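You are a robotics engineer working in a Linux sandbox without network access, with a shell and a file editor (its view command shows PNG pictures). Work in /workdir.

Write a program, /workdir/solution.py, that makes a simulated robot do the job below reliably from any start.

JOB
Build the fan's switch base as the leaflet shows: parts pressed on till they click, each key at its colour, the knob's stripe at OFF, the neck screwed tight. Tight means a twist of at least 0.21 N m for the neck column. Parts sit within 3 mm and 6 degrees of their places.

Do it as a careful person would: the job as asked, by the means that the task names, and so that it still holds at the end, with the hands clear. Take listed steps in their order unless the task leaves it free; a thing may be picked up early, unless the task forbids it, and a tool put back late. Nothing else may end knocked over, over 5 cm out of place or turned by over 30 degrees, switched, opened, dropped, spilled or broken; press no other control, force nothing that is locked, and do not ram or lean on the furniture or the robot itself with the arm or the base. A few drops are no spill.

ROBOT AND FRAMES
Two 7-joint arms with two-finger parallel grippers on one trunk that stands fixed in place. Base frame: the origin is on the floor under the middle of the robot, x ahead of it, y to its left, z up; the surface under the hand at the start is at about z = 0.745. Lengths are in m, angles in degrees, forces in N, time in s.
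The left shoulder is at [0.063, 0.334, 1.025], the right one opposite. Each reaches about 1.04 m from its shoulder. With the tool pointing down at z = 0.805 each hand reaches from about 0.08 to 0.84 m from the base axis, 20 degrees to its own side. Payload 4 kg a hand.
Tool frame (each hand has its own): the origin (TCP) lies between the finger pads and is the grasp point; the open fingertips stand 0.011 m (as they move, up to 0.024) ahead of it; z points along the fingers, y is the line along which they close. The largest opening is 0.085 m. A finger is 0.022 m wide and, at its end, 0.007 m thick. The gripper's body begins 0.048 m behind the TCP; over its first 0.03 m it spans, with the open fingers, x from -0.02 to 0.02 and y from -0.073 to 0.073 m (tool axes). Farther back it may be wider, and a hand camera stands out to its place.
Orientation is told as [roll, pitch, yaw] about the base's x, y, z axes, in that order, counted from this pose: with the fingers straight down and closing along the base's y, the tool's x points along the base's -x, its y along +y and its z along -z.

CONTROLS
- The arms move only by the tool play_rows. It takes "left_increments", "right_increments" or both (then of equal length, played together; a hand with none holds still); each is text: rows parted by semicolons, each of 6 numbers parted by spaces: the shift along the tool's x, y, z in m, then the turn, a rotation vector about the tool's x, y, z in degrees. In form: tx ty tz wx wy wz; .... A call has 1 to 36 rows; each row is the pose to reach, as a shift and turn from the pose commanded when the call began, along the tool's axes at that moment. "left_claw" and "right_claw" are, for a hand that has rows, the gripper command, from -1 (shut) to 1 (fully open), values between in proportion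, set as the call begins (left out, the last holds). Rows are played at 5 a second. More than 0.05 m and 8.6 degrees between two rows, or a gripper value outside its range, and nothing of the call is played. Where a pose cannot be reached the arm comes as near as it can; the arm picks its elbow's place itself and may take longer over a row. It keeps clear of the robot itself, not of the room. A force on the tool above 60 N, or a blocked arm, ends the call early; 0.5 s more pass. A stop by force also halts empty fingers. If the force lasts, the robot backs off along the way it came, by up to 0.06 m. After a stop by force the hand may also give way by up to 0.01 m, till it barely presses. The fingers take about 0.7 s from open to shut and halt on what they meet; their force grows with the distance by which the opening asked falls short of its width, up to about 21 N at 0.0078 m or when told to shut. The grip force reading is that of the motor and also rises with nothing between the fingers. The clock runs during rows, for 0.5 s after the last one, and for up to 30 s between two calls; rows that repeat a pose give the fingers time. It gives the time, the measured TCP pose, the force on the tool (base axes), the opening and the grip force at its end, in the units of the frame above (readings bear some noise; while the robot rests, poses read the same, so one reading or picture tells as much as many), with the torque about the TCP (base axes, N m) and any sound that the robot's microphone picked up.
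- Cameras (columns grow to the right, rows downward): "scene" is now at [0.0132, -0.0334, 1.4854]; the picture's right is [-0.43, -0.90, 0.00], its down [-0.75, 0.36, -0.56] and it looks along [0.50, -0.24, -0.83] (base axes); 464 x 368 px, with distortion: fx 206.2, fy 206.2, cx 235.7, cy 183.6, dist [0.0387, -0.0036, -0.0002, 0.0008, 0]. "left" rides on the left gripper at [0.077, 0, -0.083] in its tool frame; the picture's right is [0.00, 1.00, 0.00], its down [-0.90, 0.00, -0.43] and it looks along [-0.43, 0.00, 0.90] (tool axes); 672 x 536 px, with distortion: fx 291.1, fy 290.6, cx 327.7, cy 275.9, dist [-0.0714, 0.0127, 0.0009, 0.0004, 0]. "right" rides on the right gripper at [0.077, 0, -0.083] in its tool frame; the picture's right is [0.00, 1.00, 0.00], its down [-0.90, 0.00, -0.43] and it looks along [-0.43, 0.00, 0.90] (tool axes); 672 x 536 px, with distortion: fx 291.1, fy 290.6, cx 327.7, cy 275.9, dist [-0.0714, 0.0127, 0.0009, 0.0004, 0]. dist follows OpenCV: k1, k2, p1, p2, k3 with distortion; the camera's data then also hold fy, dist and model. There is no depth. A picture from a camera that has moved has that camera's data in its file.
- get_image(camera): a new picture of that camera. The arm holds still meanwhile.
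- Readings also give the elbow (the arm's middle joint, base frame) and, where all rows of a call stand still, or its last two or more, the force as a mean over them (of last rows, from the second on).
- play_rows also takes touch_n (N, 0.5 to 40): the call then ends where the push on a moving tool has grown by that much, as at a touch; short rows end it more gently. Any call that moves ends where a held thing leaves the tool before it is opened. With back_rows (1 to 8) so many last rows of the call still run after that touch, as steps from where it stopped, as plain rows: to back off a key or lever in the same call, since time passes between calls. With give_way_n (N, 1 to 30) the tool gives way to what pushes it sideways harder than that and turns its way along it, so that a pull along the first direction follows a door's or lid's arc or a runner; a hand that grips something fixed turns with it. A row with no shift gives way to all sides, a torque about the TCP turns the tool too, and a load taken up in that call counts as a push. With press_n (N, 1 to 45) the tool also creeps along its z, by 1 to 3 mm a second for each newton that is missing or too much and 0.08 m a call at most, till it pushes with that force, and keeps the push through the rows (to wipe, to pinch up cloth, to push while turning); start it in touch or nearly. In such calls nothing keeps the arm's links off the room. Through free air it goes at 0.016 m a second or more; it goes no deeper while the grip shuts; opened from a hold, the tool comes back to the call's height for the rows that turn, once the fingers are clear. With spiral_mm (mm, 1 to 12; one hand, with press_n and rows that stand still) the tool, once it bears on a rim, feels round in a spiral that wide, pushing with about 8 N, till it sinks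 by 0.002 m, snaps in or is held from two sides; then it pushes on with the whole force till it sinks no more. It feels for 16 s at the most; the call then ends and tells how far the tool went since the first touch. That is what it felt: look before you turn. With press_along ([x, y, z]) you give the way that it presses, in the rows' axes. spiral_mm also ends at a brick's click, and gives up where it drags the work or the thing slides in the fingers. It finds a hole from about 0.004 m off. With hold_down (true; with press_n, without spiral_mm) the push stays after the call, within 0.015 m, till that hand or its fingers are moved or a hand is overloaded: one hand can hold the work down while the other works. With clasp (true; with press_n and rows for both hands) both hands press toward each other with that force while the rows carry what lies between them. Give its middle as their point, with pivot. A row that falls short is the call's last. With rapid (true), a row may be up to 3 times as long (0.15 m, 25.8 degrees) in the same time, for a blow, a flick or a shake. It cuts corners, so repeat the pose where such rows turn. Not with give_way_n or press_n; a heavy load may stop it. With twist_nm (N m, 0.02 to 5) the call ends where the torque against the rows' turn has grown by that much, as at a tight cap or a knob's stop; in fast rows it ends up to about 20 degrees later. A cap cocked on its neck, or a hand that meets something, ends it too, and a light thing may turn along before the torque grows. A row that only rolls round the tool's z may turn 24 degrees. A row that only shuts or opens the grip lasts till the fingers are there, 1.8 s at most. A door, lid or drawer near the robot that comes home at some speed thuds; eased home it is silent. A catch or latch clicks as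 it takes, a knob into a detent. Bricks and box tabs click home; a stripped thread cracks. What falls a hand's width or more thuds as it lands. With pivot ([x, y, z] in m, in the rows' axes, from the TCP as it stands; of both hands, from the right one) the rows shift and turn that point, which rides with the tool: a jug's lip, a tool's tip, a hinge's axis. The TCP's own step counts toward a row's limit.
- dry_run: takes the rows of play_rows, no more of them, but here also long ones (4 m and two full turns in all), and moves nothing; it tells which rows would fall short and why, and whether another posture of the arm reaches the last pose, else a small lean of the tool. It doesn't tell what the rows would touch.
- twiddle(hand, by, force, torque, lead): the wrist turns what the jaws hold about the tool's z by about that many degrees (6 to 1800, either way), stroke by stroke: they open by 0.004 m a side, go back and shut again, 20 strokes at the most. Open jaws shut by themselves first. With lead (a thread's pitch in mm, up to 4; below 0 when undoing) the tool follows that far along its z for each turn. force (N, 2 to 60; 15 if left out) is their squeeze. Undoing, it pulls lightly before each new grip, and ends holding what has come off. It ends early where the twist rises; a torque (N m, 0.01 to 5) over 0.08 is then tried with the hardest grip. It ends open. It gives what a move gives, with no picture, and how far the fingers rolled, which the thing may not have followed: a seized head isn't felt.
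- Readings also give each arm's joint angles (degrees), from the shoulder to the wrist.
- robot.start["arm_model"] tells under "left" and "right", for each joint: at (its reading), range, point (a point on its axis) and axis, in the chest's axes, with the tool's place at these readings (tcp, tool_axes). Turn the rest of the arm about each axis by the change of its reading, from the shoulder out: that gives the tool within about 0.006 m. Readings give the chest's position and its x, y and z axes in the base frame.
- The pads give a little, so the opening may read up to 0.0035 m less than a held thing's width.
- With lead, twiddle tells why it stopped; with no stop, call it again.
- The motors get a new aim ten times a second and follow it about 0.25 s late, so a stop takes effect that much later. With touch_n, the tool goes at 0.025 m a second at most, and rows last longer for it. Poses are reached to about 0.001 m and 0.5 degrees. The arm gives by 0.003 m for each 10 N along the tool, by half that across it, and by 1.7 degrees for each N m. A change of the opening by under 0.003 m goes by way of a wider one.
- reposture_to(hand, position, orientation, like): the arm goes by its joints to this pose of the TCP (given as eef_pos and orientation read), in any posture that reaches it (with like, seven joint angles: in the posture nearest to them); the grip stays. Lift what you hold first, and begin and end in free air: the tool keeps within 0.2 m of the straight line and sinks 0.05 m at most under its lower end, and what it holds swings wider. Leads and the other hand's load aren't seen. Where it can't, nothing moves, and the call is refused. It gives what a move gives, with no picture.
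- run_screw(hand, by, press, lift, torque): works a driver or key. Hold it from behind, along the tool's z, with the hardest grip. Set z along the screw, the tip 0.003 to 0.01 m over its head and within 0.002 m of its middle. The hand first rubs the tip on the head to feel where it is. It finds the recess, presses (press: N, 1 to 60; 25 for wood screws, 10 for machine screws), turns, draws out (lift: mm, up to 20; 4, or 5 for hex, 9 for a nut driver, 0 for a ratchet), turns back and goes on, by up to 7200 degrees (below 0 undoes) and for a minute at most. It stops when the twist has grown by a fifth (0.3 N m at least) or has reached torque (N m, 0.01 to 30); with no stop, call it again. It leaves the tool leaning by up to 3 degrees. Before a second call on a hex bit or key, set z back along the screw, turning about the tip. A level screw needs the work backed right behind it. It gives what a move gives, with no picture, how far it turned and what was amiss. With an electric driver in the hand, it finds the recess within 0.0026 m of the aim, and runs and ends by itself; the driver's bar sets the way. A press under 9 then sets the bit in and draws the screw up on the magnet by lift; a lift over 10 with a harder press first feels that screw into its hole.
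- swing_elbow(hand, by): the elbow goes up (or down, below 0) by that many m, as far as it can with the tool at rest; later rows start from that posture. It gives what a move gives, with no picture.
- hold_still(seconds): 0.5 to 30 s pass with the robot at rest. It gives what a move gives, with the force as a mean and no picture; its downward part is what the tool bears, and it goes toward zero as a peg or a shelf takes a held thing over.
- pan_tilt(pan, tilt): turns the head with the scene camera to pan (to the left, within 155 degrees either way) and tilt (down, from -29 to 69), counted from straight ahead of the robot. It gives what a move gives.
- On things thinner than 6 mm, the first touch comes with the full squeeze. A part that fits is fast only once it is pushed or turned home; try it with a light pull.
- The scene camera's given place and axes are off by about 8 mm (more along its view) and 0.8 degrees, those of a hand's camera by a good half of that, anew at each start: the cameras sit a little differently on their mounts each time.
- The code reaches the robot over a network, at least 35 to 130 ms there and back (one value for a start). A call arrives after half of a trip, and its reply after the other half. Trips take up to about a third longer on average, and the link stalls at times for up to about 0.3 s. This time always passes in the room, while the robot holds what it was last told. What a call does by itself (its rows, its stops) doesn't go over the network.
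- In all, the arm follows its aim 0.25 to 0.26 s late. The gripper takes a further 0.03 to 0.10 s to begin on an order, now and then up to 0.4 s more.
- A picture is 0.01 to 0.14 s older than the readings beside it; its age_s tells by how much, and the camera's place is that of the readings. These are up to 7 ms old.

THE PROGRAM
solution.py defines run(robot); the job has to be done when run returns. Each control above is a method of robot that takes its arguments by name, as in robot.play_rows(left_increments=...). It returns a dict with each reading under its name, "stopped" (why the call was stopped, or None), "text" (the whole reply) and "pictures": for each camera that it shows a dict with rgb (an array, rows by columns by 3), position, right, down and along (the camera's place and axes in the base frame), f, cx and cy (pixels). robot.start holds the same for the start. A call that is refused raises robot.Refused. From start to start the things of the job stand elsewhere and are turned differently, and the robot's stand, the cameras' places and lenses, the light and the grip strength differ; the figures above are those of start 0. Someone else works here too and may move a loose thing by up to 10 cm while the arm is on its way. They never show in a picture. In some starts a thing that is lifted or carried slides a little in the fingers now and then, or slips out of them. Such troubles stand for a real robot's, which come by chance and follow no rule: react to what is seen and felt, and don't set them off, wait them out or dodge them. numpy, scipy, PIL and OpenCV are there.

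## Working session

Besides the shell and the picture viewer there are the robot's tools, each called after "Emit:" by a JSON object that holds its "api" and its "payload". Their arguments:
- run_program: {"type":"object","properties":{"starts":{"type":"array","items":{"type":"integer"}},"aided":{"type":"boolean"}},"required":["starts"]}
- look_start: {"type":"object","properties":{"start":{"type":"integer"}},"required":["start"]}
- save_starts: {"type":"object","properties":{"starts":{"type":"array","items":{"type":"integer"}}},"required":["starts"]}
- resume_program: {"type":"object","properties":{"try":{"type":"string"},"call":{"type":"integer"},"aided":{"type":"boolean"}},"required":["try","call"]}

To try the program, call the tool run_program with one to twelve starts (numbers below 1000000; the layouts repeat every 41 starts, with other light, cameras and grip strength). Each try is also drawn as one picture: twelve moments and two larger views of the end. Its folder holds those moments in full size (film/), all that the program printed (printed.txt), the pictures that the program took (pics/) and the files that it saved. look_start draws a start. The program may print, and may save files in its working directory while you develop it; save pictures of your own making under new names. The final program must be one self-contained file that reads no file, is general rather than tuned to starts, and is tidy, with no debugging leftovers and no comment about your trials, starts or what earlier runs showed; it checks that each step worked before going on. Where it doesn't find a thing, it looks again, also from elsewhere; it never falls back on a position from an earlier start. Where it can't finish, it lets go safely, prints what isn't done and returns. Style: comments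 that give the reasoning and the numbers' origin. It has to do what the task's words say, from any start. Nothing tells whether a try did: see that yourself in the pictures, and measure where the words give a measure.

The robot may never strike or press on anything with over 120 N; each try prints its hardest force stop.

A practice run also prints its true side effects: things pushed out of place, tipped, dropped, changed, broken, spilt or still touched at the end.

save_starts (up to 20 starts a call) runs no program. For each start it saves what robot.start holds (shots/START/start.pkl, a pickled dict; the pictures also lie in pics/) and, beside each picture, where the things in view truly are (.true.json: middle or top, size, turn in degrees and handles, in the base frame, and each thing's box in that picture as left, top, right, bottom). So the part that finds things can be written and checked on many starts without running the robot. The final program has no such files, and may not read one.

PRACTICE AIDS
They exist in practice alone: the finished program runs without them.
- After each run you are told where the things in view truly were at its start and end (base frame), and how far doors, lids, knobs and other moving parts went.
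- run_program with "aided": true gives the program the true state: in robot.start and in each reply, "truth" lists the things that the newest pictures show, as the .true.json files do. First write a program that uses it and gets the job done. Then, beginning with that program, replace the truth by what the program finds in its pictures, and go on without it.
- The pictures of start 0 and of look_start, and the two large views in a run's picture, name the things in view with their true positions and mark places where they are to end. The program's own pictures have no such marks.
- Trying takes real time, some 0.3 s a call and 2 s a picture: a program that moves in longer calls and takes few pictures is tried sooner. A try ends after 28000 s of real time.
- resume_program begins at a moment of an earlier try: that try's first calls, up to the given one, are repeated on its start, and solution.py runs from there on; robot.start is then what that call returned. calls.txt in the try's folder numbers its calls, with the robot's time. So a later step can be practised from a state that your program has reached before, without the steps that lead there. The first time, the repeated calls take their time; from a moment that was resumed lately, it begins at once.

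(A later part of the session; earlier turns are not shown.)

```bash
cd /workdir; cat src/40_scene.py
```

```text
# ----------------------------------------------------------------------------------------------
# Finding things: try many poses against the colours in the pictures, then fit the best to the edges
# ----------------------------------------------------------------------------------------------
AREA = np.array([[0.25, -0.9], [1.1, 0.3]])         # the part of the bench that the right arm can work on
REACH = 1.02                                        # and how far from its shoulder, measured level
UNSURE = 0.35                                       # the score of a pose that no picture shows
FOUND, SURE = 0.55, 0.7
CLOTH = ("yellow", "green")                         # the clothes that lie on the bench
FLAT, RESTING, LOOSE = (3, 3, 0, 0, 0, 10), (3, 3, 1, 2, 2, 10), (3, 3, 3, 5, 5, 10)      # doubts about a pose, see `fit`
UPRIGHT, OVERTURNED = np.eye(3), turn(EX, 180)
ON_SIDES = [turn(EX, 90), turn(EX, -90), turn(EY, 90), turn(EY, -90)]


class Thing:
    """Something on the bench. `rests` are the ways in which it can lie, `period` the turn about its
    own z after which it looks the same (0 if it is round)."""

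    def __init__(self, name, shape, rests=(UPRIGHT,), period=360):
        self.name, self.shape, self.rests, self.period = name, shape, rests, period
        self.T = None           # its pose, while it is known
        self.tint = shape.solids[0].tint
        self.astray = False     # it was lost from the fingers, or is in the foot: it may lie on anything, at any slant

    @property
    def middle(self):
        return apply(self.T, self.shape.middle)

    def resting(self, T):
        """The way of lying that this pose is nearest to. A round thing can lie on any line of its side."""
        up = T[2, :3]
        if self.period or abs(up[2]) > 0.7:
            return max([UPRIGHT, OVERTURNED] + ON_SIDES, key=lambda rest: rest[2] @ up)
        return align(up * [1, 1, 0], EZ)

    def likest(self, T, other):
        """Of the poses that look the same as T, the one nearest to the other."""
        spin, step = heading(T[:3, :3].T @ other[:3, 0]), self.period or 0.01
        return T @ pose(R=turn(EZ, step * round(spin / step)))

    def apart(self, T, lift=0.0):
        """How far its farthest corner, lifted so, is from where the pose T would have it."""
        return np.linalg.norm(apply(self.T, self.shape.rough) + lift - apply(T, self.shape.rough), axis=1).max()


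def grid(low, high, cell):
    return np.stack(np.meshgrid(*(np.arange(a, b, cell) for a, b in zip(low, high)), indexing="ij"), -1)


def at_height(xy, z):
    return np.concatenate([xy, np.broadcast_to(z, xy.shape[:-1])[..., None]], -1)


def place_all(poses, points):
    return points @ poses[:, :3, :3].transpose(0, 2, 1) + poses[:, None, :3, 3]


class Evidence:
    """What one picture says about one thing, given where the other things stand. Their pixels do
    not count against it, as they may hide it, nor for it if they are of its colour."""

    def __init__(self, view, thing, others):
        self.view, self.thing = view, thing
        cover = np.zeros(view.free.shape, np.uint8)
        for other in others:
            view.outline(apply(other.T, other.shape.corners), 2, cover)
        for other in others:
            alike = thing.tint == other.tint or other.shape is LEAFLET
            for piece in [other.shape] if alike else other.shape.solids + other.shape.marks:
                if alike or piece.tint in (thing.tint, "grey", None):
                    view.outline(apply(other.T, piece.corners), 2, cover, 2)
                elif piece.tint == other.tint == "white":       # the panel, once on, hides the inside of the foot
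                    view.outline(apply(other.T, piece.corners[len(piece.corners) // 2:]), 0, cover, 1)
        self.usable, self.bare = view.free & (cover < 2), view.free & (cover == 0)
        # Round the thing there should be wood, cloth or another thing, and least of all its own colour.
        odd = (255 - functools.reduce(np.maximum, map(view.tint, ("wood", "shade") + CLOTH))) // 2 * self.bare
        self.amiss = np.where(view.free, np.maximum(view.tint(thing.tint) * self.usable, odd), 50)

    def read(self, pixels, tint):
        """How well these pixels have the tint, and how far that is to be trusted (both 0 to 1)."""
        match = look_up(self.view.tint(tint), pixels) / 255 * look_up(self.usable, pixels)
        return match, np.maximum(look_up(self.bare, pixels), match)

    def weigh(self, poses):
        """For each pose: what speaks for it, and the share of it that the picture shows. The thing's
        colours inside its outline speak for it, anything amiss just outside against it."""
        view, shape = self.view, self.thing.shape
        points, normals, tints, shares = shape.paint
        sight = view.pose[:3, 3] - place_all(poses, shape.middle[None])[:, 0]
        facing = shares[(np.einsum("nij,ni->nj", poses[:, :3, :3], sight) @ SIGHTS.T).argmax(1)]
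        pixels = view.project(place_all(poses, points))
        # An upright face mirrors the bench, and may look just like the shadow at its foot.
        mirrors = (poses[:, 2, :3] @ normals.T < 0.5) * look_up(view.tint("shade"), pixels) / 255
        gain, shown = 0, 0
        for k in set(tints):
            match, trust = self.read(pixels[:, tints == k], list(TINTS)[k])
            match = np.maximum(match, 0.8 * mirrors[:, tints == k] * (self.thing.tint in ("dark", "brown")) * (trust == 1))
            gain += (facing[:, tints == k] * trust * (match - UNSURE)).sum(1)
            shown += (facing[:, tints == k] * trust).sum(1)
        corners = view.project(place_all(poses, shape.rough))
        ways = circle(1, n=16)
        hull = np.take_along_axis(corners, (corners @ ways.T).argmax(1)[..., None], 1)
        hull += ways * np.maximum(2.5, 0.15 * shape.radius * view.f / np.linalg.norm(sight, axis=1))[:, None, None]
        sides = np.roll(hull, -1, 1) - hull
        beyond = np.mean([look_up(self.amiss, hull + s * sides) for s in (0.17, 0.5, 0.83)], 0) / 255
        lengths = np.linalg.norm(sides, axis=2)
        framed = (facing * look_up(view.free, pixels)).sum(1)
        return gain - shown * (beyond * lengths).sum(1) / lengths.sum(1), 0.6 * shown + 0.4 * framed


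def score(evidence, poses):
    """How well each pose agrees with all the pictures: about 0.9 for the true one."""
    middle = apply(poses[0], evidence[0].thing.shape.middle)
    weights = np.array([1 / np.linalg.norm(e.view.pose[:3, 3] - middle) for e in evidence])
    gain, shown = np.tensordot(weights / weights.max(), np.array([e.weigh(poses) for e in evidence]), 1)
    return UNSURE + gain / (shown + 0.1)


class Scene:
    """What is known of the bench."""

    def __init__(self, foot, others):
        self.foot, self.things = foot, [foot] + others
        self.deck = 10 * MM                                     # the height of the foot's floor, later of its panel
        self.board = None
        self.cloth = np.zeros((0, 3))                           # points on the clothes
        self.bench, self.beyond = np.zeros((0, 2)), np.zeros((0, 2))     # points on bare wood, and off the bench

    def others(self, *left_out):
        return [thing for thing in self.things if thing.T is not None and thing not in left_out]

    def off_board(self, xy):
        """How far these points lie beyond the board's edge (below 0 on it), and the way out there."""
        if self.board is None:
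            return np.ones(xy.shape[:-1]), np.broadcast_to(EX, xy.shape[:-1] + (3,))
        sides = BOARD.solids[0]
        beyond = apply(inv(self.board), at_height(xy, TABLE)) @ sides.normals[:4].T - sides.offsets[:4]
        return beyond.max(-1), sides.normals[beyond.argmax(-1)] @ self.board[:3, :3].T

    def floor(self, xy, pad=0.0):
        return TABLE + BOARD_THICKNESS * (self.off_board(xy)[0] < pad)

    def support(self, thing, xy):
        """The height at which the thing would come to rest at these points."""
        if not thing.astray:
            return self.floor(xy)
        in_foot = np.abs(apply(inv(self.foot.T), at_height(xy, TABLE))[..., :2]) < FOOT_HULL.hi[:2]
        return np.where(in_foot.all(-1), self.foot.T[2, 3] + self.deck, self.floor(xy))

    def settle(self, thing, turns, xy):
        """The poses in which a thing, turned so, comes to rest with its middle over these points.
        With its middle just past the board's edge it leans from there down to the bench."""
        shape = thing.shape
        corners = (shape.corners - shape.middle) @ turns.transpose(0, 2, 1)
        height = -corners[..., 2].min(1)
        beyond, out = self.off_board(xy)
        along = np.einsum("nki,ni->nk", corners, out)
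        along = np.where(corners[..., 2] < 3.2 * MM - height[:, None], along, 0)
        ahead, behind = along.max(1), -along.min(1)
        tilt = np.zeros(len(xy))
        for _ in range(4):
            run = beyond + ahead * np.cos(tilt) - height * np.sin(tilt)
            tilt = np.arctan2(BOARD_THICKNESS, np.maximum(run, 0.011)) * (beyond > 0) * (beyond < behind)
        turns = Rotation.from_rotvec(np.cross(EZ, out) * tilt[:, None]).as_matrix() @ turns
        poses = np.tile(np.eye(4), (len(xy), 1, 1))
        poses[:, :3, :3], poses[:, :2, 3] = turns, xy - (turns @ shape.middle)[:, :2]
        poses[:, 2, 3] = self.support(thing, xy) - (turns[:, 2] @ shape.corners.T).min(1)
        return poses

    def seeds(self, thing, evidence, low, high):
        """The places where a patch of the thing's colour and size stands out."""
        size = np.sort(thing.shape.hi - thing.shape.lo)
        cell = np.clip(size[1] / 6, 0.003, 0.012)
        places = grid(low, high, cell)
        places = at_height(places, np.maximum(self.support(thing, places), TABLE + BOARD_THICKNESS) + size[0] / 2)
        match, trust = np.sum([e.read(e.view.project(places), thing.tint) for e in evidence], 0)
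        plan, spot = (match / (trust + 0.3)).astype(np.float32), 0.3 * np.sqrt(size[1] * size[2]) / cell
        plan, long = cv2.GaussianBlur(plan, (0, 0), spot), int(4 * thing.shape.radius / cell) | 1
        # Whatever runs on for twice the thing's length is a wall or an edge.
        plan -= np.maximum(*(cv2.morphologyEx(plan, cv2.MORPH_OPEN, np.ones(line)) for line in ((1, long), (long, 1))))
        plan *= np.linalg.norm(places[..., :2] - evidence[0].view.hand.shoulder[:2], axis=2) < REACH
        peaks = (plan == cv2.dilate(plan, np.ones((int(4 * spot) | 1,) * 2))) & (plan > max(0.04, 0.25 * plan.max()))
        return places[peaks][np.argsort(-plan[peaks])[:7]]

    def guesses(self, thing, evidence, seed):
        """The best poses round a seed, one for each way of lying and each sector of its heading."""
        shape, rng, kept = thing.shape, np.random.default_rng(0), []
        span = 3 if shape.radius > 0.04 else 2         # on a long thing the seed may lie far from the middle
        spots = seed[:2] + grid((-span, -span), (span + 1, span + 1), 1).reshape(-1, 2) * 0.16 * shape.radius
        for rest in thing.rests:
            period = thing.period if abs(rest[2, 2]) > 0.5 else 360
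            for sector in range(0, max(period, 1), 90):
                yaws = np.arange(sector, sector + 90, 15) if period else np.zeros(1)
                kept.append([rest, np.c_[np.tile(spots, (len(yaws), 1)), np.repeat(yaws, len(spots))]])
        for round_ in range(4):         # keep the better half, and look closer round each one's best
            rests = np.concatenate([np.tile(rest, (len(tries), 1, 1)) for rest, tries in kept])
            tries = np.concatenate([tries for _, tries in kept])
            poses = self.settle(thing, Rotation.from_rotvec(np.radians(tries[:, 2:]) * EZ).as_matrix() @ rests, tries[:, :2])
            scores = score(evidence, poses)
            best = sorted((i[scores[i].argmax()] for i in np.split(np.arange(len(tries)), len(kept))), key=lambda i: -scores[i])
            best = [i for i in best[:max(6, len(best) // 2)] if scores[i] > scores[best[0]] - 0.25]
            if scores[best[0]] < UNSURE:
                break
            scatter = np.array([0.1 * shape.radius, 0.1 * shape.radius, 7]) / 1.7 ** round_
            kept = [[rests[i], tries[i] + np.r_[np.zeros((1, 3)), rng.normal(size=(39, 3))] * scatter] for i in best]
        return [(scores[i], poses[i]) for i in best]

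    def tumbled(self, thing, evidence, guesses):
        """Shake each guess free of its support, ever more gently, toward the poses that score best."""
        shape, rng = thing.shape, np.random.default_rng(0)
        for size in 0.75 ** np.arange(8):
            better = []
            for _, T in guesses:
                middle = apply(T, shape.middle)
                steps = rng.normal(size=(120, 6)) * size * [0.005, 0.005, 0.009, 0.35, 0.35, 0.2]
                poses = np.array([T] + [nudged(T, step, middle) for step in steps])
                poses[:, 2, 3] += np.maximum(TABLE - place_all(poses, shape.rough)[..., 2].min(1), 0)
                scores = score(evidence, poses)
                better.append((scores.max(), poses[scores.argmax()]))
            guesses = sorted(better, key=lambda guess: -guess[0])[:max(4, len(better) - 1)]
        return guesses

    def blends(self, thing, T):
        """Whether the thing would lie on a ground of its own colour, as the white key does on the panel."""
        return thing.tint == self.foot.tint == "white" and self.support(thing, apply(T, thing.shape.middle)[:2]) > TABLE + 0.02

    def by_outline(self, thing, views):
        """There it shows only as a bright top amid its own shadow. Gives the poses in which that is plainest."""
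        spots = at_height(grid((-88, -78), (89, 79), 2).reshape(-1, 2) * MM, self.deck)
        rim = np.array([(side, along)[::way] for side in (-1, 1) for along in (-0.7, -0.25, 0.25, 0.7) for way in (1, -1)])
        guesses = []
        for rest, yaw in itertools.product(thing.rests, range(0, 180, 12)):
            size, steps = np.abs(rest) @ (thing.shape.hi - thing.shape.lo), 0
            rims = np.array([at_height(rim * (size[:2] / 2 + pad), size[2]) for pad in (-2.5 * MM, 1.5 * MM)]) @ turn(EZ, yaw).T
            for view in views:
                inner, outer = view.project(apply(self.foot.T, spots[:, None] + rims[:, None]))
                step = np.clip((sample(view.tone, inner) - sample(view.tone, outer)).mean(2) / 12, -1, 1)
                steps += (view.shows(inner) * (step + 2 * (look_up(view.tint(thing.tint), inner) / 255 - 1))).mean(1)
            xy = apply(self.foot.T, spots[steps.argmax()])[None, :2]
            guesses.append((steps.max(), self.settle(thing, (self.foot.T[:3, :3] @ turn(EZ, yaw) @ rest)[None], xy)[0]))
        return [T for _, T in sorted(guesses, key=lambda guess: -guess[0])[:6]]

    def evidence(self, thing, views):
        return [Evidence(view, thing, self.others(thing)) for view in views]

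    def search(self, thing, views, near=None, within=0.0):
        """The thing's best pose in these pictures and its score, or (None, 0)."""
        evidence, found = self.evidence(thing, views), []
        low, high = AREA if near is None else (near[:2] - within - thing.shape.radius, near[:2] + within + thing.shape.radius)
        for seed in self.seeds(thing, evidence, low, high):
            showing = nearest(evidence, seed, thing.shape.radius)
            guesses = self.guesses(thing, showing, seed) if showing else []
            if thing.astray and showing[1:] and guesses[0][0] > UNSURE:
                guesses = guesses[:2] + self.tumbled(thing, showing, guesses)
            found += [(s, T, showing) for s, T in guesses]
        if thing.T is not None and (showing := nearest(evidence, thing.middle, thing.shape.radius)):
            found.append((score(showing, thing.T[None])[0] + 0.05, thing.T, showing))
        found.sort(key=lambda f: -f[0])

        def polished(T, showing):
            reaches = (6, 4, 3, 2, 1.5, 1.5)[2 * (thing.shape.radius < 0.05):]
            T, edges = self.refine(thing, T, [e.view for e in showing], reaches, LOOSE if thing.astray and showing[1:] else RESTING)
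            colour = edges if self.blends(thing, T) else score(showing, T[None])[0]
            return colour + 0.6 * edges + 0.03 * (T[2, 2] > 0.7), T, colour, showing        # in doubt, a thing stands upright

        fits = [polished(T, showing) for s, T, showing in found[:6] if s > max(found[0][0] - 0.15, UNSURE)]
        if self.blends(thing, self.foot.T) and (showing := nearest(evidence, self.foot.middle, self.foot.shape.radius)):
            fits += [polished(T, showing) for T in self.by_outline(thing, [e.view for e in showing])]
        if not fits:
            return None, 0
        _, T, _, showing = max(fits, key=lambda f: f[0])
        if thing.period == 360:         # the other way round it has much the same outline
            fits.append(polished(turned(T, turn(thing.resting(T)[2] @ T[:3, :3].T, 180), apply(T, thing.shape.middle)), showing))
        best, rng = max(fits, key=lambda f: f[0]), np.random.default_rng(0)
        for _ in range(60 if thing.astray and showing[1:] else 0):      # so free a fit is apt to stick on the wrong edges
            step = rng.normal(size=6) * np.r_[2, 2, 5, np.array([6, 6, 3]) / thing.shape.radius] * MM
            best = max(best, polished(nudged(best[1], step, apply(best[1], thing.shape.middle)), showing), key=lambda f: f[0])
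        return best[1:3]

    def find_leaflet(self, foot, views):
        """Its lower edge is a line as long as the sheet with wood before it and paper behind."""
        best = (0.25, None)
        for yaw in range(-30, 31, 2):
            frame = pose(np.r_[foot.T[:2, 3], TABLE], foot.T[:3, :3] @ turn(EZ, yaw))
            places = apply(frame, at_height(grid((-0.5, 0.06), (0.5, 0.36), 0.004), 0.0))
            seen = [(view, view.project(places)) for view in views]
            count = sum(view.shows(pixels) for view, pixels in seen) + 0.1
            wood, paper = (sum(look_up(view.tint(tint), pixels) / 255 * view.shows(pixels) for view, pixels in seen) / count
                           for tint in ("wood", "white"))
            edge = (wood[:, :-3] * paper[:, 3:]).astype(np.float32)
            line = 3 * cv2.blur(edge, (1, 105), borderType=cv2.BORDER_CONSTANT) - 2 * cv2.blur(edge, (1, 125), borderType=cv2.BORDER_CONSTANT)
            i, j = np.unravel_index(line.argmax(), line.shape)
            best = max(best, (line[i, j], pose(places[i, j + 2], frame[:3, :3])), key=lambda b: b[0])
        if best[1] is not None:
            return fit(LEAFLET, best[1], views, (8, 5, 3, 2), (10, 5, 0, 0, 0, 2), axes=best[1][:3, :3])[0]

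    def map_bench(self, views):
        """Tell bare wood from cloth and from the void beyond the bench's edges."""
        places = at_height(grid(AREA[0] - 0.05, AREA[1] + 0.15, 0.01), TABLE + BOARD_THICKNESS / 2)
        wood, cloth, count = np.zeros((3,) + places.shape[:2])
        for view in views:
            cover = np.zeros(view.free.shape, np.uint8)
            for thing in self.others():
                view.outline(apply(thing.T, thing.shape.corners), 4, cover)
            pixels = view.project(places)
            seen = look_up(view.free & (cover == 0), pixels)
            wood += seen * look_up(view.tint("wood"), pixels) / 255
            cloth += seen * np.max([look_up(view.tint(tint), pixels) for tint in CLOTH], 0) / 255
            count += seen
        disc = cv2.getStructuringElement(cv2.MORPH_ELLIPSE, (3, 3))
        odd = cv2.morphologyEx((wood < 0.6 * count).astype(np.uint8), cv2.MORPH_OPEN, disc) > 0
        self.bench, self.beyond = places[::2, ::2, :2][(~odd & (count > 0))[::2, ::2]], places[odd][:, :2]
        # A heap of cloth is up to 0.11 m high, and no steeper than about 50 degrees from its rim.
        heap = cv2.morphologyEx((cloth > 0.5 * count).astype(np.uint8), cv2.MORPH_OPEN, disc)
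        inward = 0.01 * cv2.distanceTransform(heap, cv2.DIST_L2, 3)
        self.cloth = at_height(places[..., :2], TABLE + np.minimum(0.005 + 1.2 * inward, 0.11))[heap > 0]

    def hiding(self, thing, T, *left_out):
        """The things near enough to hide some of this one."""
        return [(other.shape, other.T) for other in self.others(thing, *left_out)
                if np.linalg.norm(other.middle - T[:3, 3]) < other.shape.radius + thing.shape.radius + 0.05]

    def refine(self, thing, T, views, reaches, doubt):
        return fit(thing.shape, T, views, reaches, doubt, self.hiding(thing, T))

    def measure(self, thing, T, views):
        """The last word on a pose. If the thing lies flat, its height and tilt are known better than
        pictures can tell; otherwise (on the board's edge, on cloth) they are fitted too."""
        loose, share = self.refine(thing, T, views, (3, 2, 1.5, 1.5), LOOSE if views[1:] else RESTING)
        middle = apply(loose, thing.shape.middle)
        flat = self.settle(thing, (align(loose[:3, :3] @ thing.resting(loose)[2], EZ) @ loose[:3, :3])[None], middle[None, :2])[0]
        if angle(flat[2, :3], thing.resting(loose)[2]) < 0.1 and self.support(thing, middle[:2]) == self.floor(middle[:2]):
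            flat, flat_share = self.refine(thing, flat, views, (3, 2, 1.5, 1.5), FLAT)
            if flat_share > share - 0.08 - 0.17 * (angle(flat[2, :3], loose[2, :3]) < 10 and not thing.astray):
                return flat
        return loose


def nearest(evidence, place, radius, count=4):
    """The pictures that show this place best."""
    around = at_height(place[:2] + circle(0.7 * radius, n=8), place[2])
    worth = [e.view.shows(e.view.project(around)).mean() / np.linalg.norm(e.view.pose[:3, 3] - place) for e in evidence]
    return [evidence[i] for i in np.argsort(worth)[::-1][:count] if worth[i] > 0.3 * max(worth)]
```

```bash
cd /workdir; cat src/50_hand.py
```

```text
# ----------------------------------------------------------------------------------------------
# The arms
# ----------------------------------------------------------------------------------------------
CAMERA_AT = np.array([0.0769, 0, -0.0831])      # the hand camera's told place, in tool axes
CAMERA_AIM = unit(np.array([-0.1, 0, 1.0]))     # the middle of the part of its picture that the fingers leave free

# A rack's frame stands at the bench's right front corner. This is its top corner as seen from the foot's
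# place (m, base axes); from there its post goes down and its bar back. The arm touches it at 0.09 m.
RACK, OFF_RACK = np.array([-0.434, -0.316, 1.28]), 0.13


class Trouble(Exception):
    """A step did not go as planned; the caller looks again or gives up."""


class Hand:
    """One arm: its readings, what it can reach, and its moves in base coordinates."""

    def __init__(self, robot, name, readings):
        self.robot, self.name, self.readings = robot, name, readings
        self.aim = self.pose                # rows count from the commanded pose, so it is kept here
        self.clicks, self.sprung = 0, False     # the clicks heard, and whether the last sound was a catch springing open
        self.load = None                    # the part in the fingers
        self.held_at = np.eye(4)            # its pose in tool axes
        self.mount_error, self.wood = np.eye(4), None
        self.rack = np.array([0.28, -0.596, RACK[2]])       # as near as it can stand, till the foot is found
        model = robot.start["arm_model"][name]
        chest = pose(readings["chest position"], np.array(readings["chest axes"]).T)
        self.links = apply(chest, model["point"]), np.array(model["axis"]) @ chest[:3, :3].T, np.radians(model["at"])
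        self.tool, self.limits = chest @ pose(model["tcp"], np.array(model["tool_axes"]).T), np.radians(model["range"])
        self.limits[5, 0] = 0               # the wrist is never to bend through straight
        self.shoulder, elbow, wrist = self.links[0][1::2]
        self.upper_arm, self.forearm = np.linalg.norm(elbow - self.shoulder), np.linalg.norm(wrist - elbow)
        self.wrist_length = np.linalg.norm(self.tool[:3, 3] - wrist)
        self.roll_zero = 0.0
        sign = np.sign(np.dot(model["axis"][6], model["tool_axes"][2]))
        self.roll_zero = sign * model["at"][6] - self.wrist_angles(self.pose, swivel_of(self.links[0]))[1]

    def reading(self, key):
        return np.array(self.readings[f"{self.name}_{key}"], float)

    @property
    def pose(self):
        R = Rotation.from_euler("xyz", self.reading("orientation"), degrees=True).as_matrix()
        return pose(self.reading("eef_pos"), R @ TOOL_DOWN)

    @property
    def width(self):
        return float(self.reading("width"))

    # --- what the arm can reach ---
    def to_wrist(self, T):
        return T[:3, 3] - self.wrist_length * T[:3, 2] - self.shoulder

    def to_spare(self, T):
        """How much farther out the wrist could go from where it is with the tool at T."""
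        return self.upper_arm + self.forearm - np.linalg.norm(self.to_wrist(T))

    def elbow(self, T, swivel=0.0):
        """Where the elbow is, from the shoulder, with the tool at T."""
        line = self.to_wrist(T)
        length, out = min(np.linalg.norm(line), self.upper_arm + self.forearm - MM), unit(line)
        along = (self.upper_arm ** 2 - self.forearm ** 2 + length ** 2) / (2 * length)
        up = unit(EZ - out[2] * out)
        return along * out + np.sqrt(max(self.upper_arm ** 2 - along ** 2, 0)) * (turn(out, swivel) @ up if swivel else up)

    def wrist_angles(self, T, swivel=0.0):
        """The bend and the roll of the wrist with the tool at T. From bent backward it would come back by way
        of straight and flip over, so there the backward part of the bend counts against the sideways part."""
        line, elbow = self.to_wrist(T), self.elbow(T, swivel)
        forearm, hinge = np.array([line - elbow, np.cross(elbow, line)]) @ T[:3, :3]
        forward, sideways = 90 - angle(np.cross(hinge, forearm), EZ), abs(90 - angle(hinge, EZ))
        bend = angle(forearm, EZ) if forward > 0 else sideways + forward
        return bend, (self.roll_zero + 270 - heading(forearm)) % 360 - 180

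    def off_rack(self, *corners):
        """How far the line through these corners of the arm keeps from the rack."""
        points = np.linspace(corners[:-1], corners[1:], 8).reshape(-1, 3) - self.rack
        points[:, ::2] = np.maximum(points[:, ::2], 0)
        return np.linalg.norm(points, axis=1).min()

    def reaches(self, T, spare=1.0):
        """The wrist bends to 117 degrees and rolls to 175, and swings wildly when it is nearly
        straight. Goals keep well inside that; poses on the way (`spare` 0) only just."""
        line = self.to_wrist(T)
        if np.linalg.norm(line) < 0.26 + 0.02 * spare or self.to_spare(T) < 0.003 + 0.005 * spare:
            return False
        corners = self.shoulder, self.shoulder + self.elbow(T), self.shoulder + line, T[:3, 3]
        if line[1] < -0.1 and self.off_rack(*corners) < OFF_RACK + 0.02 * (spare - 1):
            return False
        bend, roll = self.wrist_angles(T)
        return 5 + 4 * spare < bend < 113 - 5 * spare and abs(roll) < 168 - 10 * spare

    def drawn_in(self, T):
        """T, moved level toward the shoulder as far as it must be for the arm to reach it."""
        line = self.to_wrist(T)
        most = np.sqrt(max((self.upper_arm + self.forearm - 0.006) ** 2 - line[2] ** 2, 0))
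        return shifted(T, -unit(line * [1, 1, 0]) * max(np.linalg.norm(line[:2]) - most, 0))

    def straight_way(self, A, B):
        """Poses a row apart from A to B, rolling the way round that the wrist allows; None if the
        arm cannot follow them."""
        twist = heading(A[:3, :3].T @ align(B[:3, 2], A[:3, 2]) @ B[:3, 0])
        twist += 360 * round((self.wrist_angles(B)[1] - self.wrist_angles(A)[1] - twist) / 360)
        poses = [self.drawn_in(T) for T in between(A, B, 0.04, twist)]
        rolls = [self.wrist_angles(T)[1] for T in [A] + poses]
        if all(self.reaches(T, 0) for T in poses[2:]) and np.abs(np.diff(rolls)).max() < 60:
            return poses

    def way(self, A, B):
        """The straight way, or else one through an upright pose at half reach, where the wrist is well bent."""
        if poses := self.straight_way(A, B):
            return poses
        middle = np.r_[self.shoulder[:2] + 0.56 * unit((A + B)[:2, 3] / 2 - self.shoulder[:2]), max(A[2, 3], B[2, 3]) + 0.03]
        for via in sorted((pose(middle, tool_axes(yaw)) for yaw in range(0, 360, 45)), key=lambda T: gap(A, T) + gap(T, B)):
            if (first := self.straight_way(A, via)) and (second := self.straight_way(via, B)):
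                return first + second

    # --- where the elbow goes ---
    def chain(self, joints):
        """For these joint angles: the tool's pose, its Jacobian, and a point on each joint's axis."""
        moved, points, axes = np.eye(4), [], []
        for point, axis, zero, joint in zip(*self.links, joints):
            points.append(apply(moved, point))
            axes.append(moved[:3, :3] @ axis)
            moved = moved @ turned(np.eye(4), turn(axis, np.degrees(joint - zero)), point)
        T = moved @ self.tool
        return T, np.c_[np.cross(axes, T[:3, 3] - points), axes].T, np.array(points)

    def follow(self, joints, goal):
        """The joint angles after a short move. The arm takes the least joint motion that will do."""
        for _ in range(2):
            T, J, _ = self.chain(joints)
            miss = np.r_[(goal - T)[:3, 3], rotvec(goal[:3, :3] @ T[:3, :3].T)]
            joints = joints + J.T @ np.linalg.solve(J @ J.T + 1e-4 * np.eye(6), miss)
        return joints

    def swung(self, joints, degrees):
        """The joint angles with the elbow swung round and the tool where it is."""
        T, J, points = self.chain(joints)
        idle = np.linalg.svd(J)[2][6]
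        return self.follow(joints + idle * np.radians(degrees) / (J[3:, :3] @ idle[:3] @ unit(points[5] - points[1])), T)

    def strain(self, joints, poses):
        """How badly the arm would fare along these poses: near the rack, near a joint's stop, and with
        its elbow far from the top at the end, which the reach and the roll were worked out for."""
        worst = 0
        for T in poses:
            joints = self.follow(joints, T)
            points, to_stop = self.chain(joints)[2], np.degrees(((joints[:, None] - self.limits) * [1, -1]).min())
            worst = max(worst, 500 * (OFF_RACK - self.off_rack(*points[1::2], T[:3, 3])), (5 - to_stop) / 2)
        return worst + max(abs(swivel_of(points)) - 22, 0) / 4

    def set_elbow_for(self, poses):
        """The elbow drifts as the wrist rolls. Where that would end badly, swing it the other way first,
        in steps so small that the tool stays put."""
        now = np.radians(self.reading("joint angles"))
        least, best = self.strain(now, poses), []
        for way in (-12, 12):
            steps = [now]
            while len(steps) < min(least, 5):
                steps.append(self.swung(steps[-1], way))
                if (strain := self.strain(steps[-1], poses) + len(steps) - 1) < least:
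                    least, best = strain, steps[1:]
        if least > 15:
            raise Trouble("the arm has no safe posture for the way there")
        for joints in best:
            self.call("reposture_to", hand=self.name, position=self.reading("eef_pos").tolist(),
                      orientation=self.reading("orientation").tolist(), like=np.degrees(joints).tolist())
            self.aim = self.pose

    # --- calls ---
    def call(self, control, **arguments):
        try:
            reply = getattr(self.robot, control)(**arguments)
        except self.robot.Refused as refusal:
            raise Trouble(f"{control} was refused: {refusal}") from None
        self.readings.update({k: v for k, v in reply.items() if k not in ("pictures", "text", "stopped")})
        for sound in re.findall("snap|pop", reply.get("heard") or ""):
            self.clicks, self.sprung = self.clicks + (sound == "snap"), sound == "pop"
        return reply

    def play(self, poses, opening=None, **options):
        """One call of play_rows through these poses. Gives the reason if it was stopped."""
        steps = [inv(self.aim) @ T for T in poses]
        options[f"{self.name}_increments"] = ";".join(
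            " ".join(f"{v:.5f}" for v in np.r_[S[:3, 3], np.degrees(rotvec(S[:3, :3]))]) for S in steps)
        if opening is not None:
            options[f"{self.name}_claw"] = float(np.clip(2 * opening / OPEN - 1, -1, 1))
        reply = self.call("play_rows", **options)
        stopped, end = reply["stopped"], poses[-1]
        touched = "on the row's line" in (stopped or "")
        if touched:
            row = int(re.search(r"row (\d+)", stopped)[1])
            before, end = ([self.aim] + poses)[row - 1:row + 1]
            line = unit((end - before)[:3, 3])
            end = shifted(end, line * (line @ (self.pose - end)[:3, 3]))
        miss = inv(end) @ self.pose
        if (stopped and not touched) or "press_n" in options or any("out of reach" in key for key in reply):
            self.aim = self.pose
        elif np.linalg.norm(self.reading("force")) > 6:         # it bears on something, and the arm gives
            self.aim = end
        else:   # Each move lands some 0.7 mm off; only what stays over several is a wrong idea of the aim.
            self.aim = end @ nudged(np.eye(4), 0.25 * np.r_[miss[:3, 3], rotvec(miss[:3, :3])], np.zeros(3))
        if self.load and (self.width < 0.004 or "left the tool" in (stopped or "")):
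            self.unload()
            raise Trouble("it slipped out of the fingers")
        return stopped

    def move(self, poses, opening=None):
        """Go through these poses in free air."""
        for first in range(0, len(poses), 35):
            rows = poses[first:first + 35]
            stopped = self.play([halfway(self.aim, rows[0])] + rows, opening)       # half a row, to set off gently
            if stopped or gap(self.pose, rows[-1]) > 0.008:
                raise Trouble(f"the arm did not get where it should ({stopped or 'out of reach'})")

    def slide(self, by, step=0.02):
        self.move([self.drawn_in(T) for T in between(self.aim, shifted(self.aim, by), step)])

    def feel(self, by, force, step):
        """Move straight till the push has grown by `force`. The arm stops 0.25 s late, which adds
        about 2 N for each mm of `step`."""
        return self.play(between(self.aim, shifted(self.aim, by), max(step, np.linalg.norm(by) / 35)), touch_n=force)

    def set_opening(self, opening):
        self.play([self.aim], opening)

    def unload(self):
        self.load.T, self.load = self.pose @ self.held_at, None

    def picture(self):
        view = View(self.call("get_image", camera=self.name)["pictures"][self.name], self)
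        fingers, links, body = gripper(round(self.width / MM))
        own = [apply(self.pose, solid.corners * [1, side, 1]) for solid in fingers + links + body[:1] for side in (1, -1)]
        view.leave_out(own, 3 if self.mount_error[:3, 3].any() else 20)
        view.past_fingers = view.free
        if self.load:
            view.leave_out([apply(self.pose @ self.held_at, self.load.shape.corners)], 8)
        return view


def swivel_of(points):
    """How far (degrees) an arm's elbow is swung from straight above the line from shoulder to wrist."""
    line, elbow = unit(points[5] - points[1]), points[3] - points[1]
    up = unit(EZ - line[2] * line)
    return np.degrees(np.arctan2(np.cross(line, up) @ elbow, up @ elbow))


def gap(A, B):
    """How far apart two poses are: the way that a point 0.1 m from them has to go, at the most."""
    return np.linalg.norm(A[:3, 3] - B[:3, 3]) + 0.1 * np.linalg.norm(rotvec(A[:3, :3].T @ B[:3, :3]))


def halfway(A, B):
    return pose((A + B)[:3, 3] / 2, A[:3, :3] @ cv2.Rodrigues(rotvec(A[:3, :3].T @ B[:3, :3]) / 2)[0])


def between(A, B, step, twist=None):
    """Rows, a `step` and 8 degrees apart at the most, along the straight line from A to B. The tool's
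    z swings over while it rolls by `twist`."""
    swing = align(A[:3, 2], B[:3, 2])
    twist = heading(A[:3, :3].T @ swing.T @ B[:3, 0]) if twist is None else twist
    count = max(np.linalg.norm(B[:3, 3] - A[:3, 3]) / step, np.hypot(twist, angle(A[:3, 2], B[:3, 2])) / 8, 0.5)
    return [pose(A[:3, 3] + s * (B - A)[:3, 3], cv2.Rodrigues(s * rotvec(swing))[0] @ A[:3, :3] @ turn(EZ, s * twist))
            for s in np.linspace(0, 1, int(np.ceil(count - 0.01)) + 1)[1:]]


def tool_axes(yaw, fingers=-EZ):
    """The tool's axes with the fingers along this direction; seen from the camera they lie toward `yaw`."""
    return align(-EZ, fingers) @ turn(EZ, yaw) @ TOOL_DOWN


def leaning(toward, degrees):
    """The direction that leans from straight down by `degrees` toward a heading."""
    return turn(EZ, toward) @ turn(EY, -degrees) @ -EZ


def viewing(place, distance, R):
    """The tool's pose, with the axes R, from which its camera sees this place from this distance."""
    return pose(place - R @ (CAMERA_AT + distance * CAMERA_AIM), R)
```

```bash
cd /workdir; cat src/60_plan.py
```

```text
# ----------------------------------------------------------------------------------------------
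# Planning: room for the hand, routes, viewpoints and grasps
# ----------------------------------------------------------------------------------------------
SOFT = 0.015            # cloth gives way, so the hand may come this much closer to it than to hard things


@functools.lru_cache(maxsize=None)
def gripper_planes(opening_mm, links=True):
    solids = [solid for group in gripper(opening_mm)[::1 if links else 2] for solid in group]
    corners = np.vstack([solid.corners * [1, side, 1] for solid in solids for side in (1, -1)])
    return np.vstack([s.normals for s in solids]).T.astype(np.float32), np.concatenate([s.offsets for s in solids]), corners


def hand_distance(T, opening, points, links=True):
    """How far the hand at T keeps from the nearest of these points; 0.03 m stands for any more."""
    q = apply(inv(T), points)
    q[:, 1] = np.abs(q[:, 1])
    q = q[(q[:, 2] < 0.055) & (q[:, 1] < 0.11) & (np.abs(q[:, 0] - 0.02) < 0.11)].astype(np.float32)
    normals, offsets, _ = gripper_planes(round(opening / MM), links)
    return (q @ normals - offsets).reshape(len(q), len(offsets) // 6, 6).max(2).min(initial=0.03)


class Room:
    """The obstacles of a scene, but for the things `left_out`, as points."""

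    def __init__(self, scene, *left_out):
        self.scene = scene
        points = np.vstack([apply(thing.T, thing.shape.cloud) for thing in scene.others(*left_out)] + [np.zeros((0, 3))])
        points = points[np.argsort(-points[:, 2])]          # the hand comes from above: keep the top of each 2.5 mm column
        self.points = points[np.unique(np.round(points[:, :2] / 0.0025) @ [1, 4096], return_index=True)[1]]

    def beside(self, T, opening):
        """The hand's distance from the things on the bench."""
        return min(hand_distance(T, opening, self.points), hand_distance(T, opening, self.scene.cloth) + SOFT)

    def above(self, points):
        return (points[:, 2] - self.scene.floor(points[:, :2], 3 * MM)).min()

    def under(self, T, opening):
        """The hand's height above the bench and the board."""
        return self.above(apply(T, gripper_planes(round(opening / MM))[2]))

    def around(self, shape, T):
        """A carried part's distance from the things on the bench."""
        q = apply(inv(T), np.vstack([self.points, self.scene.cloth - SOFT * EZ]))
        return shape.distance(q[np.linalg.norm(q - shape.middle, axis=1) < shape.radius + 0.03]).min(initial=0.03)

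    def free(self, T, opening, load=None, held_at=None):
        room = min(self.beside(T, opening), self.under(T, opening))
        if load:
            room = min(room, self.around(load.shape, T @ held_at), self.above(apply(T @ held_at, load.shape.rough)))
        return room


def route(hand, room, goal, opening):
    """Rows from the hand's aim to the goal: the straight way, lifted where it has to be to keep 22 mm
    from everything. A carried part stays low like this, and cannot fall far."""
    start, way = hand.aim, hand.way(hand.aim, goal)
    if way is None:
        raise Trouble("the arm has no way to there")
    way = [start] + way

    def free(T):
        return room.free(T, opening, hand.load, hand.held_at)

    def raised(T, z):
        return hand.drawn_in(shifted(T, EZ * (z - T[2, 3])))

    ends, heights = [(T, free(T)) for T in (start, goal)], []
    for T in way:
        wanted = min([0.022] + [max(own, 0) + 0.25 * gap(T, end) - 0.002 for end, own in ends])
        heights.append(next((z for z in T[2, 3] + np.arange(0, 0.35, 0.01) if free(raised(T, z)) >= wanted or T is start), None))
    if None in heights:
        raise Trouble("the way is blocked")
    needs = np.where(np.array(heights) > [T[2, 3] for T in way], heights, 0)
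    needs = np.maximum(needs, np.maximum(np.r_[needs[1:], 0], np.r_[0, needs[:-1]]))       # rise a row early, sink a row late
    needs = np.minimum(np.maximum.accumulate(needs), np.maximum.accumulate(needs[::-1])[::-1])
    corners = [start] + [raised(T, max(z, T[2, 3])) for T, z in zip(way, needs)] + [goal]
    rows = []
    for A, B in zip(corners, corners[1:]):      # the arm rounds corners off, the less the slower it goes
        rows += between(A, B, 0.045 if np.linalg.norm((B - A)[:2, 3]) > 0.01 else 0.02) if gap(A, B) > 0.1 * MM else []
    return rows[:-1] + [halfway(([start] + rows)[-2], goal), goal] if rows else [goal]


def viewpoint(hand, scene, place, size, sight, left_out=()):
    """A tool pose from which the camera sees what is within `size` of a place from near by, as far as
    may be along `sight`."""
    room, near = Room(scene, hand.load), max(0.17, 2.1 * size)
    around = np.vstack([at_height(place[:2] + circle(0.4 * min(size, 0.05), n=6), place[2]), place])
    options = []
    for fingers in [-EZ] + [leaning(toward, lean) for toward in range(0, 360, 30) for lean in (15, 30, 45)]:
        for yaw in range(0, 360, 30):
            R = tool_axes(yaw, fingers)
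            cost = angle(R @ CAMERA_AIM, sight) / 15 + np.arccos(np.clip((np.sum(R * hand.aim[:3, :3]) - 1) / 2, -1, 1))
            options += [(cost + 5 * (far - 1), viewing(place, near * far, R)) for far in (1, 1.25, 1.6, 2.1)]
    best, least = None, np.inf
    for cost, T in sorted(options, key=lambda option: option[0]):
        if cost < least and hand.reaches(T, 3) and room.free(T, hand.width if hand.load else OPEN, hand.load, hand.held_at) > 0.022:
            eye = apply(T, CAMERA_AT)
            hidden = [other.shape.blocks(apply(inv(other.T), around), apply(inv(other.T), eye)) for other in scene.others(*left_out)]
            cost += 3 * max(np.any(hidden + [np.zeros(len(around), bool)], 0).sum() - 1, 0)
            if cost < least and hand.way(hand.aim, T):
                best, least = T, cost
    if best is None:
        raise Trouble("no place to look from")
    return best


class Grasp:
    """A way to take a part: the tool's pose in the part's frame, and where the part is then to go.
    That is its seat (in the foot's frame), or else a `rest` on the bench for a better grasp."""

    def __init__(self, grip, tool, cost, seat=None, rest=UPRIGHT, skew=0):
        self.grip, self.tool, self.cost, self.seat, self.rest, self.skew = grip, tool, cost, seat, rest, skew
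        self.opening = OPEN

    def at(self, T):
        return T @ self.tool

    def way_up(self, T):
        """The direction nearest to straight up in which the open fingers can leave the part."""
        closing = self.at(T)[:3, 1]
        return unit(EZ - closing[2] * closing)


PAD_SHIFTS = grid((-8, -10), (8.1, 15), 1.0).reshape(-1, 2) * MM        # along the tool's x and z, from a face's centre


def pad_places(scene, part, grip, axes, R, rest=None):
    """Where the pads can lie on a grip's faces with the tool's axes R (in the part's frame), as
    (cost, tool pose). The fingertips stay off the bench. Put down in a `rest`, the part should
    meet the bench before they do, or at least be let go from no more than 5 mm above it."""
    face = grip.face @ axes.T @ R
    covered = (np.abs(face[:, 0] - PAD_SHIFTS[:, :1]) < 0.011) & (np.abs(PAD_SHIFTS[:, 1:] - face[:, 2] - 0.016) < 0.016)
    hold = np.minimum(covered.mean(1) / grip.ample, 0.85)
    lever = np.abs(covered @ grip.face[:, 1]) / np.maximum(covered.sum(1), 1)
    cost = 6 * (0.85 - hold) + 200 * lever + 60 * np.abs(PAD_SHIFTS[:, 0]) + 5 * PAD_SHIFTS[:, 1]
    tips = grip.centre + PAD_SHIFTS @ R[:, ::2].T
    corners = tips[:, None] + rectangle(-0.011, 0.011, -grip.width / 2 - 0.014, grip.width / 2 + 0.014) @ R[:, :2].T
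    lying = apply(part.T, corners)
    good = (hold > 0.25) & ((lying[..., 2] - scene.floor(lying[..., :2], 3 * MM)).min(1) > 1.7 * MM)
    good &= corners[..., 2].min(1) >= max(grip.lowest, part.lowest if rest is None else -1) - 1e-6
    if rest is not None:
        beneath = (part.shape.corners @ rest[2]).min() - (corners @ rest[2]).min(1)
        good, cost = good & (beneath < 5 * MM), cost + 600 * np.maximum(beneath + 1.5 * MM, 0)
    places = []
    while good.any() and len(places) < 4:       # the best, and three that are shallower
        i = np.flatnonzero(good)[cost[good].argmin()]
        places.append((cost[i], pose(tips[i] - fingertip(grip.width) * R[:, 2], R)))
        good &= PAD_SHIFTS[:, 1] < PAD_SHIFTS[i, 1] - 1.5 * MM
    return places


def grasps(hand, scene, part, foot, skews):
    """All grasps that the arm reaches, with a cost that does not yet know of obstacles. Only with the
    fingers straight down the part can it go to its seat. A part that has fallen over, or is so far
    off that the hand must lean, is first put down near by. A `skew` turns the fingers off its faces."""
    up, present = part.T[2, :3], part.resting(part.T)
    for (grip, axes), lean, skew in itertools.product(part.holds(), [-64, -52, -8, 8, 52, 64, *range(-180, 180, 15)], skews):
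        closing, fingers = turn(up, skew) @ axes[:, 0], turn(up, skew) @ turn(axes[:, 0], lean) @ -EZ
        slant = angle(fingers, -up)
        for side in (1, -1) if slant < 65 else ():
            R = np.c_[np.cross(side * closing, fingers), side * closing, fingers]
            rough = part.T @ pose(grip.centre - 0.02 * fingers, R)
            if not hand.reaches(shifted(rough, 0.01 * unit(-hand.to_wrist(rough))), 0):
                continue
            bend, roll = hand.wrist_angles(rough)
            cost = slant / 60 + abs(skew) / 8 + max(20 - bend, 0) / 5 + abs(roll - hand.wrist_angles(hand.aim)[1]) / 400
            cost += max(0.02 - hand.to_spare(rough), 0) / 0.006         # a straight arm is apt to shake
            if part.shape is PANEL:         # closed across the hub's offset, the panel would swing down in the fingers
                cost += 6 * closing[0] ** 2
            if lean == skew == 0 and not (part.astray and up[2] < 0.9999):
                for (extra, tool), seat in itertools.product(pad_places(scene, part, grip, axes, R), part.seats()):
                    if hand.reaches(part.T @ tool) and hand.reaches(shifted(foot @ seat @ tool, EZ * (part.catch + 0.008))):
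                        yield Grasp(grip, tool, cost + extra + abs(hand.wrist_angles(foot @ seat @ tool)[1] - roll) / 400, seat=seat)
            better = turn(closing, -90 * np.sign(lean)) if present is OVERTURNED else UPRIGHT       # a quarter turn at a time
            for rest, delay in {0: (better, 5), int(present is not better): (present, 5 if present is better else 14)}.values():
                if angle(rest @ fingers, -EZ) < 65 and (rest is present or not skew):
                    for extra, tool in pad_places(scene, part, grip, axes, R, rest):
                        hand_low = (apply(tool, gripper_planes(round(grip.width / MM))[2]) @ rest[2]).min()
                        if hand.reaches(part.T @ tool) and hand_low > (part.shape.corners @ rest[2]).min() - 5 * MM:
                            yield Grasp(grip, tool, cost + extra + delay + angle(rest @ fingers, -EZ) / 60, rest=rest, skew=skew)


def crowding(room, ample):
    """What it costs to have this little room; below a fifth of `ample` it is out of the question."""
    return 8 * max(1 - room / ample, 0) ** 2 if room > 0.2 * ample else np.inf


def room_to_take(room, part, grasp, opening):
    T, up = grasp.at(part.T), grasp.way_up(part.T)
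    own = hand_distance(grasp.tool, opening, part.shape.cloud, links=False)
    if own < 0.5 * MM or room.under(T, opening) < 1.2 * MM:
        return -1.0
    if any(room.beside(T, narrower) < 0 for narrower in np.arange(opening - 0.012, grasp.grip.width + 0.006, -0.012)):
        return -1.0             # something stands between a finger and the part
    return min(room.beside(shifted(T, up * h), opening) for h in (0, 0.015))


def choose_grasp(hand, scene, part, foot):
    """The grasp with the best hold and the most room, at the part and at its seat. Narrower fingers
    need less room, but a better aim. Skewed grasps are weighed only if the square ones are poor, and
    one that may brush a neighbour (the hand's model is a little too big) only if there is no other."""
    room, best, lowest = Room(scene, part), None, np.inf
    square = (0,), {16: 0, 10: 0.4, 6: 1.5, 4: 3}
    skewed = (-30, -22, -15, -8, -4, 4, 8, 15, 22, 30), {45: 0, 35: 0.2, 25: 0.4, 16: 1}
    for (skews, spares), slack, poor in ((square, 0, 0), (skewed, 0, 11), (square, 0.004, 99), (skewed, 0.004, 99)):
        for grasp in sorted(grasps(hand, scene, part, foot, skews), key=lambda grasp: grasp.cost) if lowest > poor else ():
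            cost = grasp.cost
            if cost < lowest and grasp.seat is not None:
                cost += crowding(room.beside(foot @ grasp.seat @ grasp.tool, grasp.grip.width + 0.004) + 0.001, 0.003)
            for spare, extra in spares.items():
                opening = min(grasp.grip.width + spare * MM, OPEN)
                if cost + extra < lowest:
                    total = cost + extra + crowding(room_to_take(room, part, grasp, opening) + slack, 0.006)
                    if total < lowest and hand.way(hand.aim, grasp.at(part.T)):
                        best, lowest, grasp.opening = grasp, total, opening
    if best is None:
        raise Trouble(f"no way to take the {part.name}")
    return best


def choose_rest(hand, scene, part, rest):
    """The tool's pose for putting the held part down on a free, flat spot where the hand reaches it
    without leaning. A lying part is laid so that the hand can come at it aslant from its top end."""
    room, start, opening = Room(scene, part), hand.aim, hand.width + 0.012
    spots = scene.bench[np.abs(np.linalg.norm(scene.bench - hand.shoulder[:2], axis=1) - 0.53) < 0.14 - part.shape.radius / 3]
    flat = np.abs(scene.off_board(spots)[0]) - np.linalg.norm((part.shape.rough - part.shape.middle)[:, :2], axis=1).max()
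    space = cKDTree(np.vstack([room.points[:, :2], scene.cloth[:, :2], scene.beyond])).query(spots)[0] - part.shape.radius
    edge = np.where(scene.off_board(spots)[0] > 0, 0.04, 0.015) - flat       # beside the board the fingers need room from it
    cost = 40 * np.maximum(0.06 - space, 0) + 40 * np.maximum(edge, 0) + 3 * np.linalg.norm(spots - start[:2, 3], axis=1)
    good = (flat > 0.012 - part.shape.radius / 4) & (space > 0.02 - part.shape.radius / 5)
    turns = Rotation.from_rotvec(np.radians(np.arange(0, 360, 15))[:, None] * EZ).as_matrix() @ rest

    def can_be_stood_up(T):
        toward = heading(-T[:3, 2])
        tools = [pose(apply(T, part.shape.middle) - 0.012 * leaning(toward, lean), tool_axes(toward + roll, leaning(toward, lean)))
                 for lean, roll in ((30, 0), (60, 180))]
        return all(hand.reaches(tool, 2) and room.beside(tool, OPEN) > 0.008 and room.under(tool, OPEN) > -0.006 for tool in tools)

    spots = (spot for spot in spots[good][np.argsort(cost[good])] if hand.reaches(pose(np.r_[spot, TABLE + 0.05], tool_axes(180)), 4))
    for spot in itertools.islice(spots, 200):
        poses = scene.settle(part, turns, np.tile(spot, (len(turns), 1)))
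        for T in sorted(poses, key=lambda T: gap(T @ inv(hand.held_at), start)):
            tool, side = T @ inv(hand.held_at), scene.off_board(apply(T, part.shape.rough)[:, :2])[0]
            beneath = max(scene.floor(spot) - apply(tool, gripper_planes(round(opening / MM))[2])[:, 2].min(), 0)
            tool = shifted(tool, EZ * beneath)
            if (min(side.max(), -side.min()) < -0.005 and hand.reaches(tool, 2) and (rest is UPRIGHT or can_be_stood_up(T))
                    and room.under(tool, opening) > -0.1 * MM and room.beside(tool, opening) > 0.008
                    and room.around(part.shape, T) > 0.015 and hand.way(start, tool)):
                return tool
    raise Trouble(f"no room to put the {part.name} down")
```

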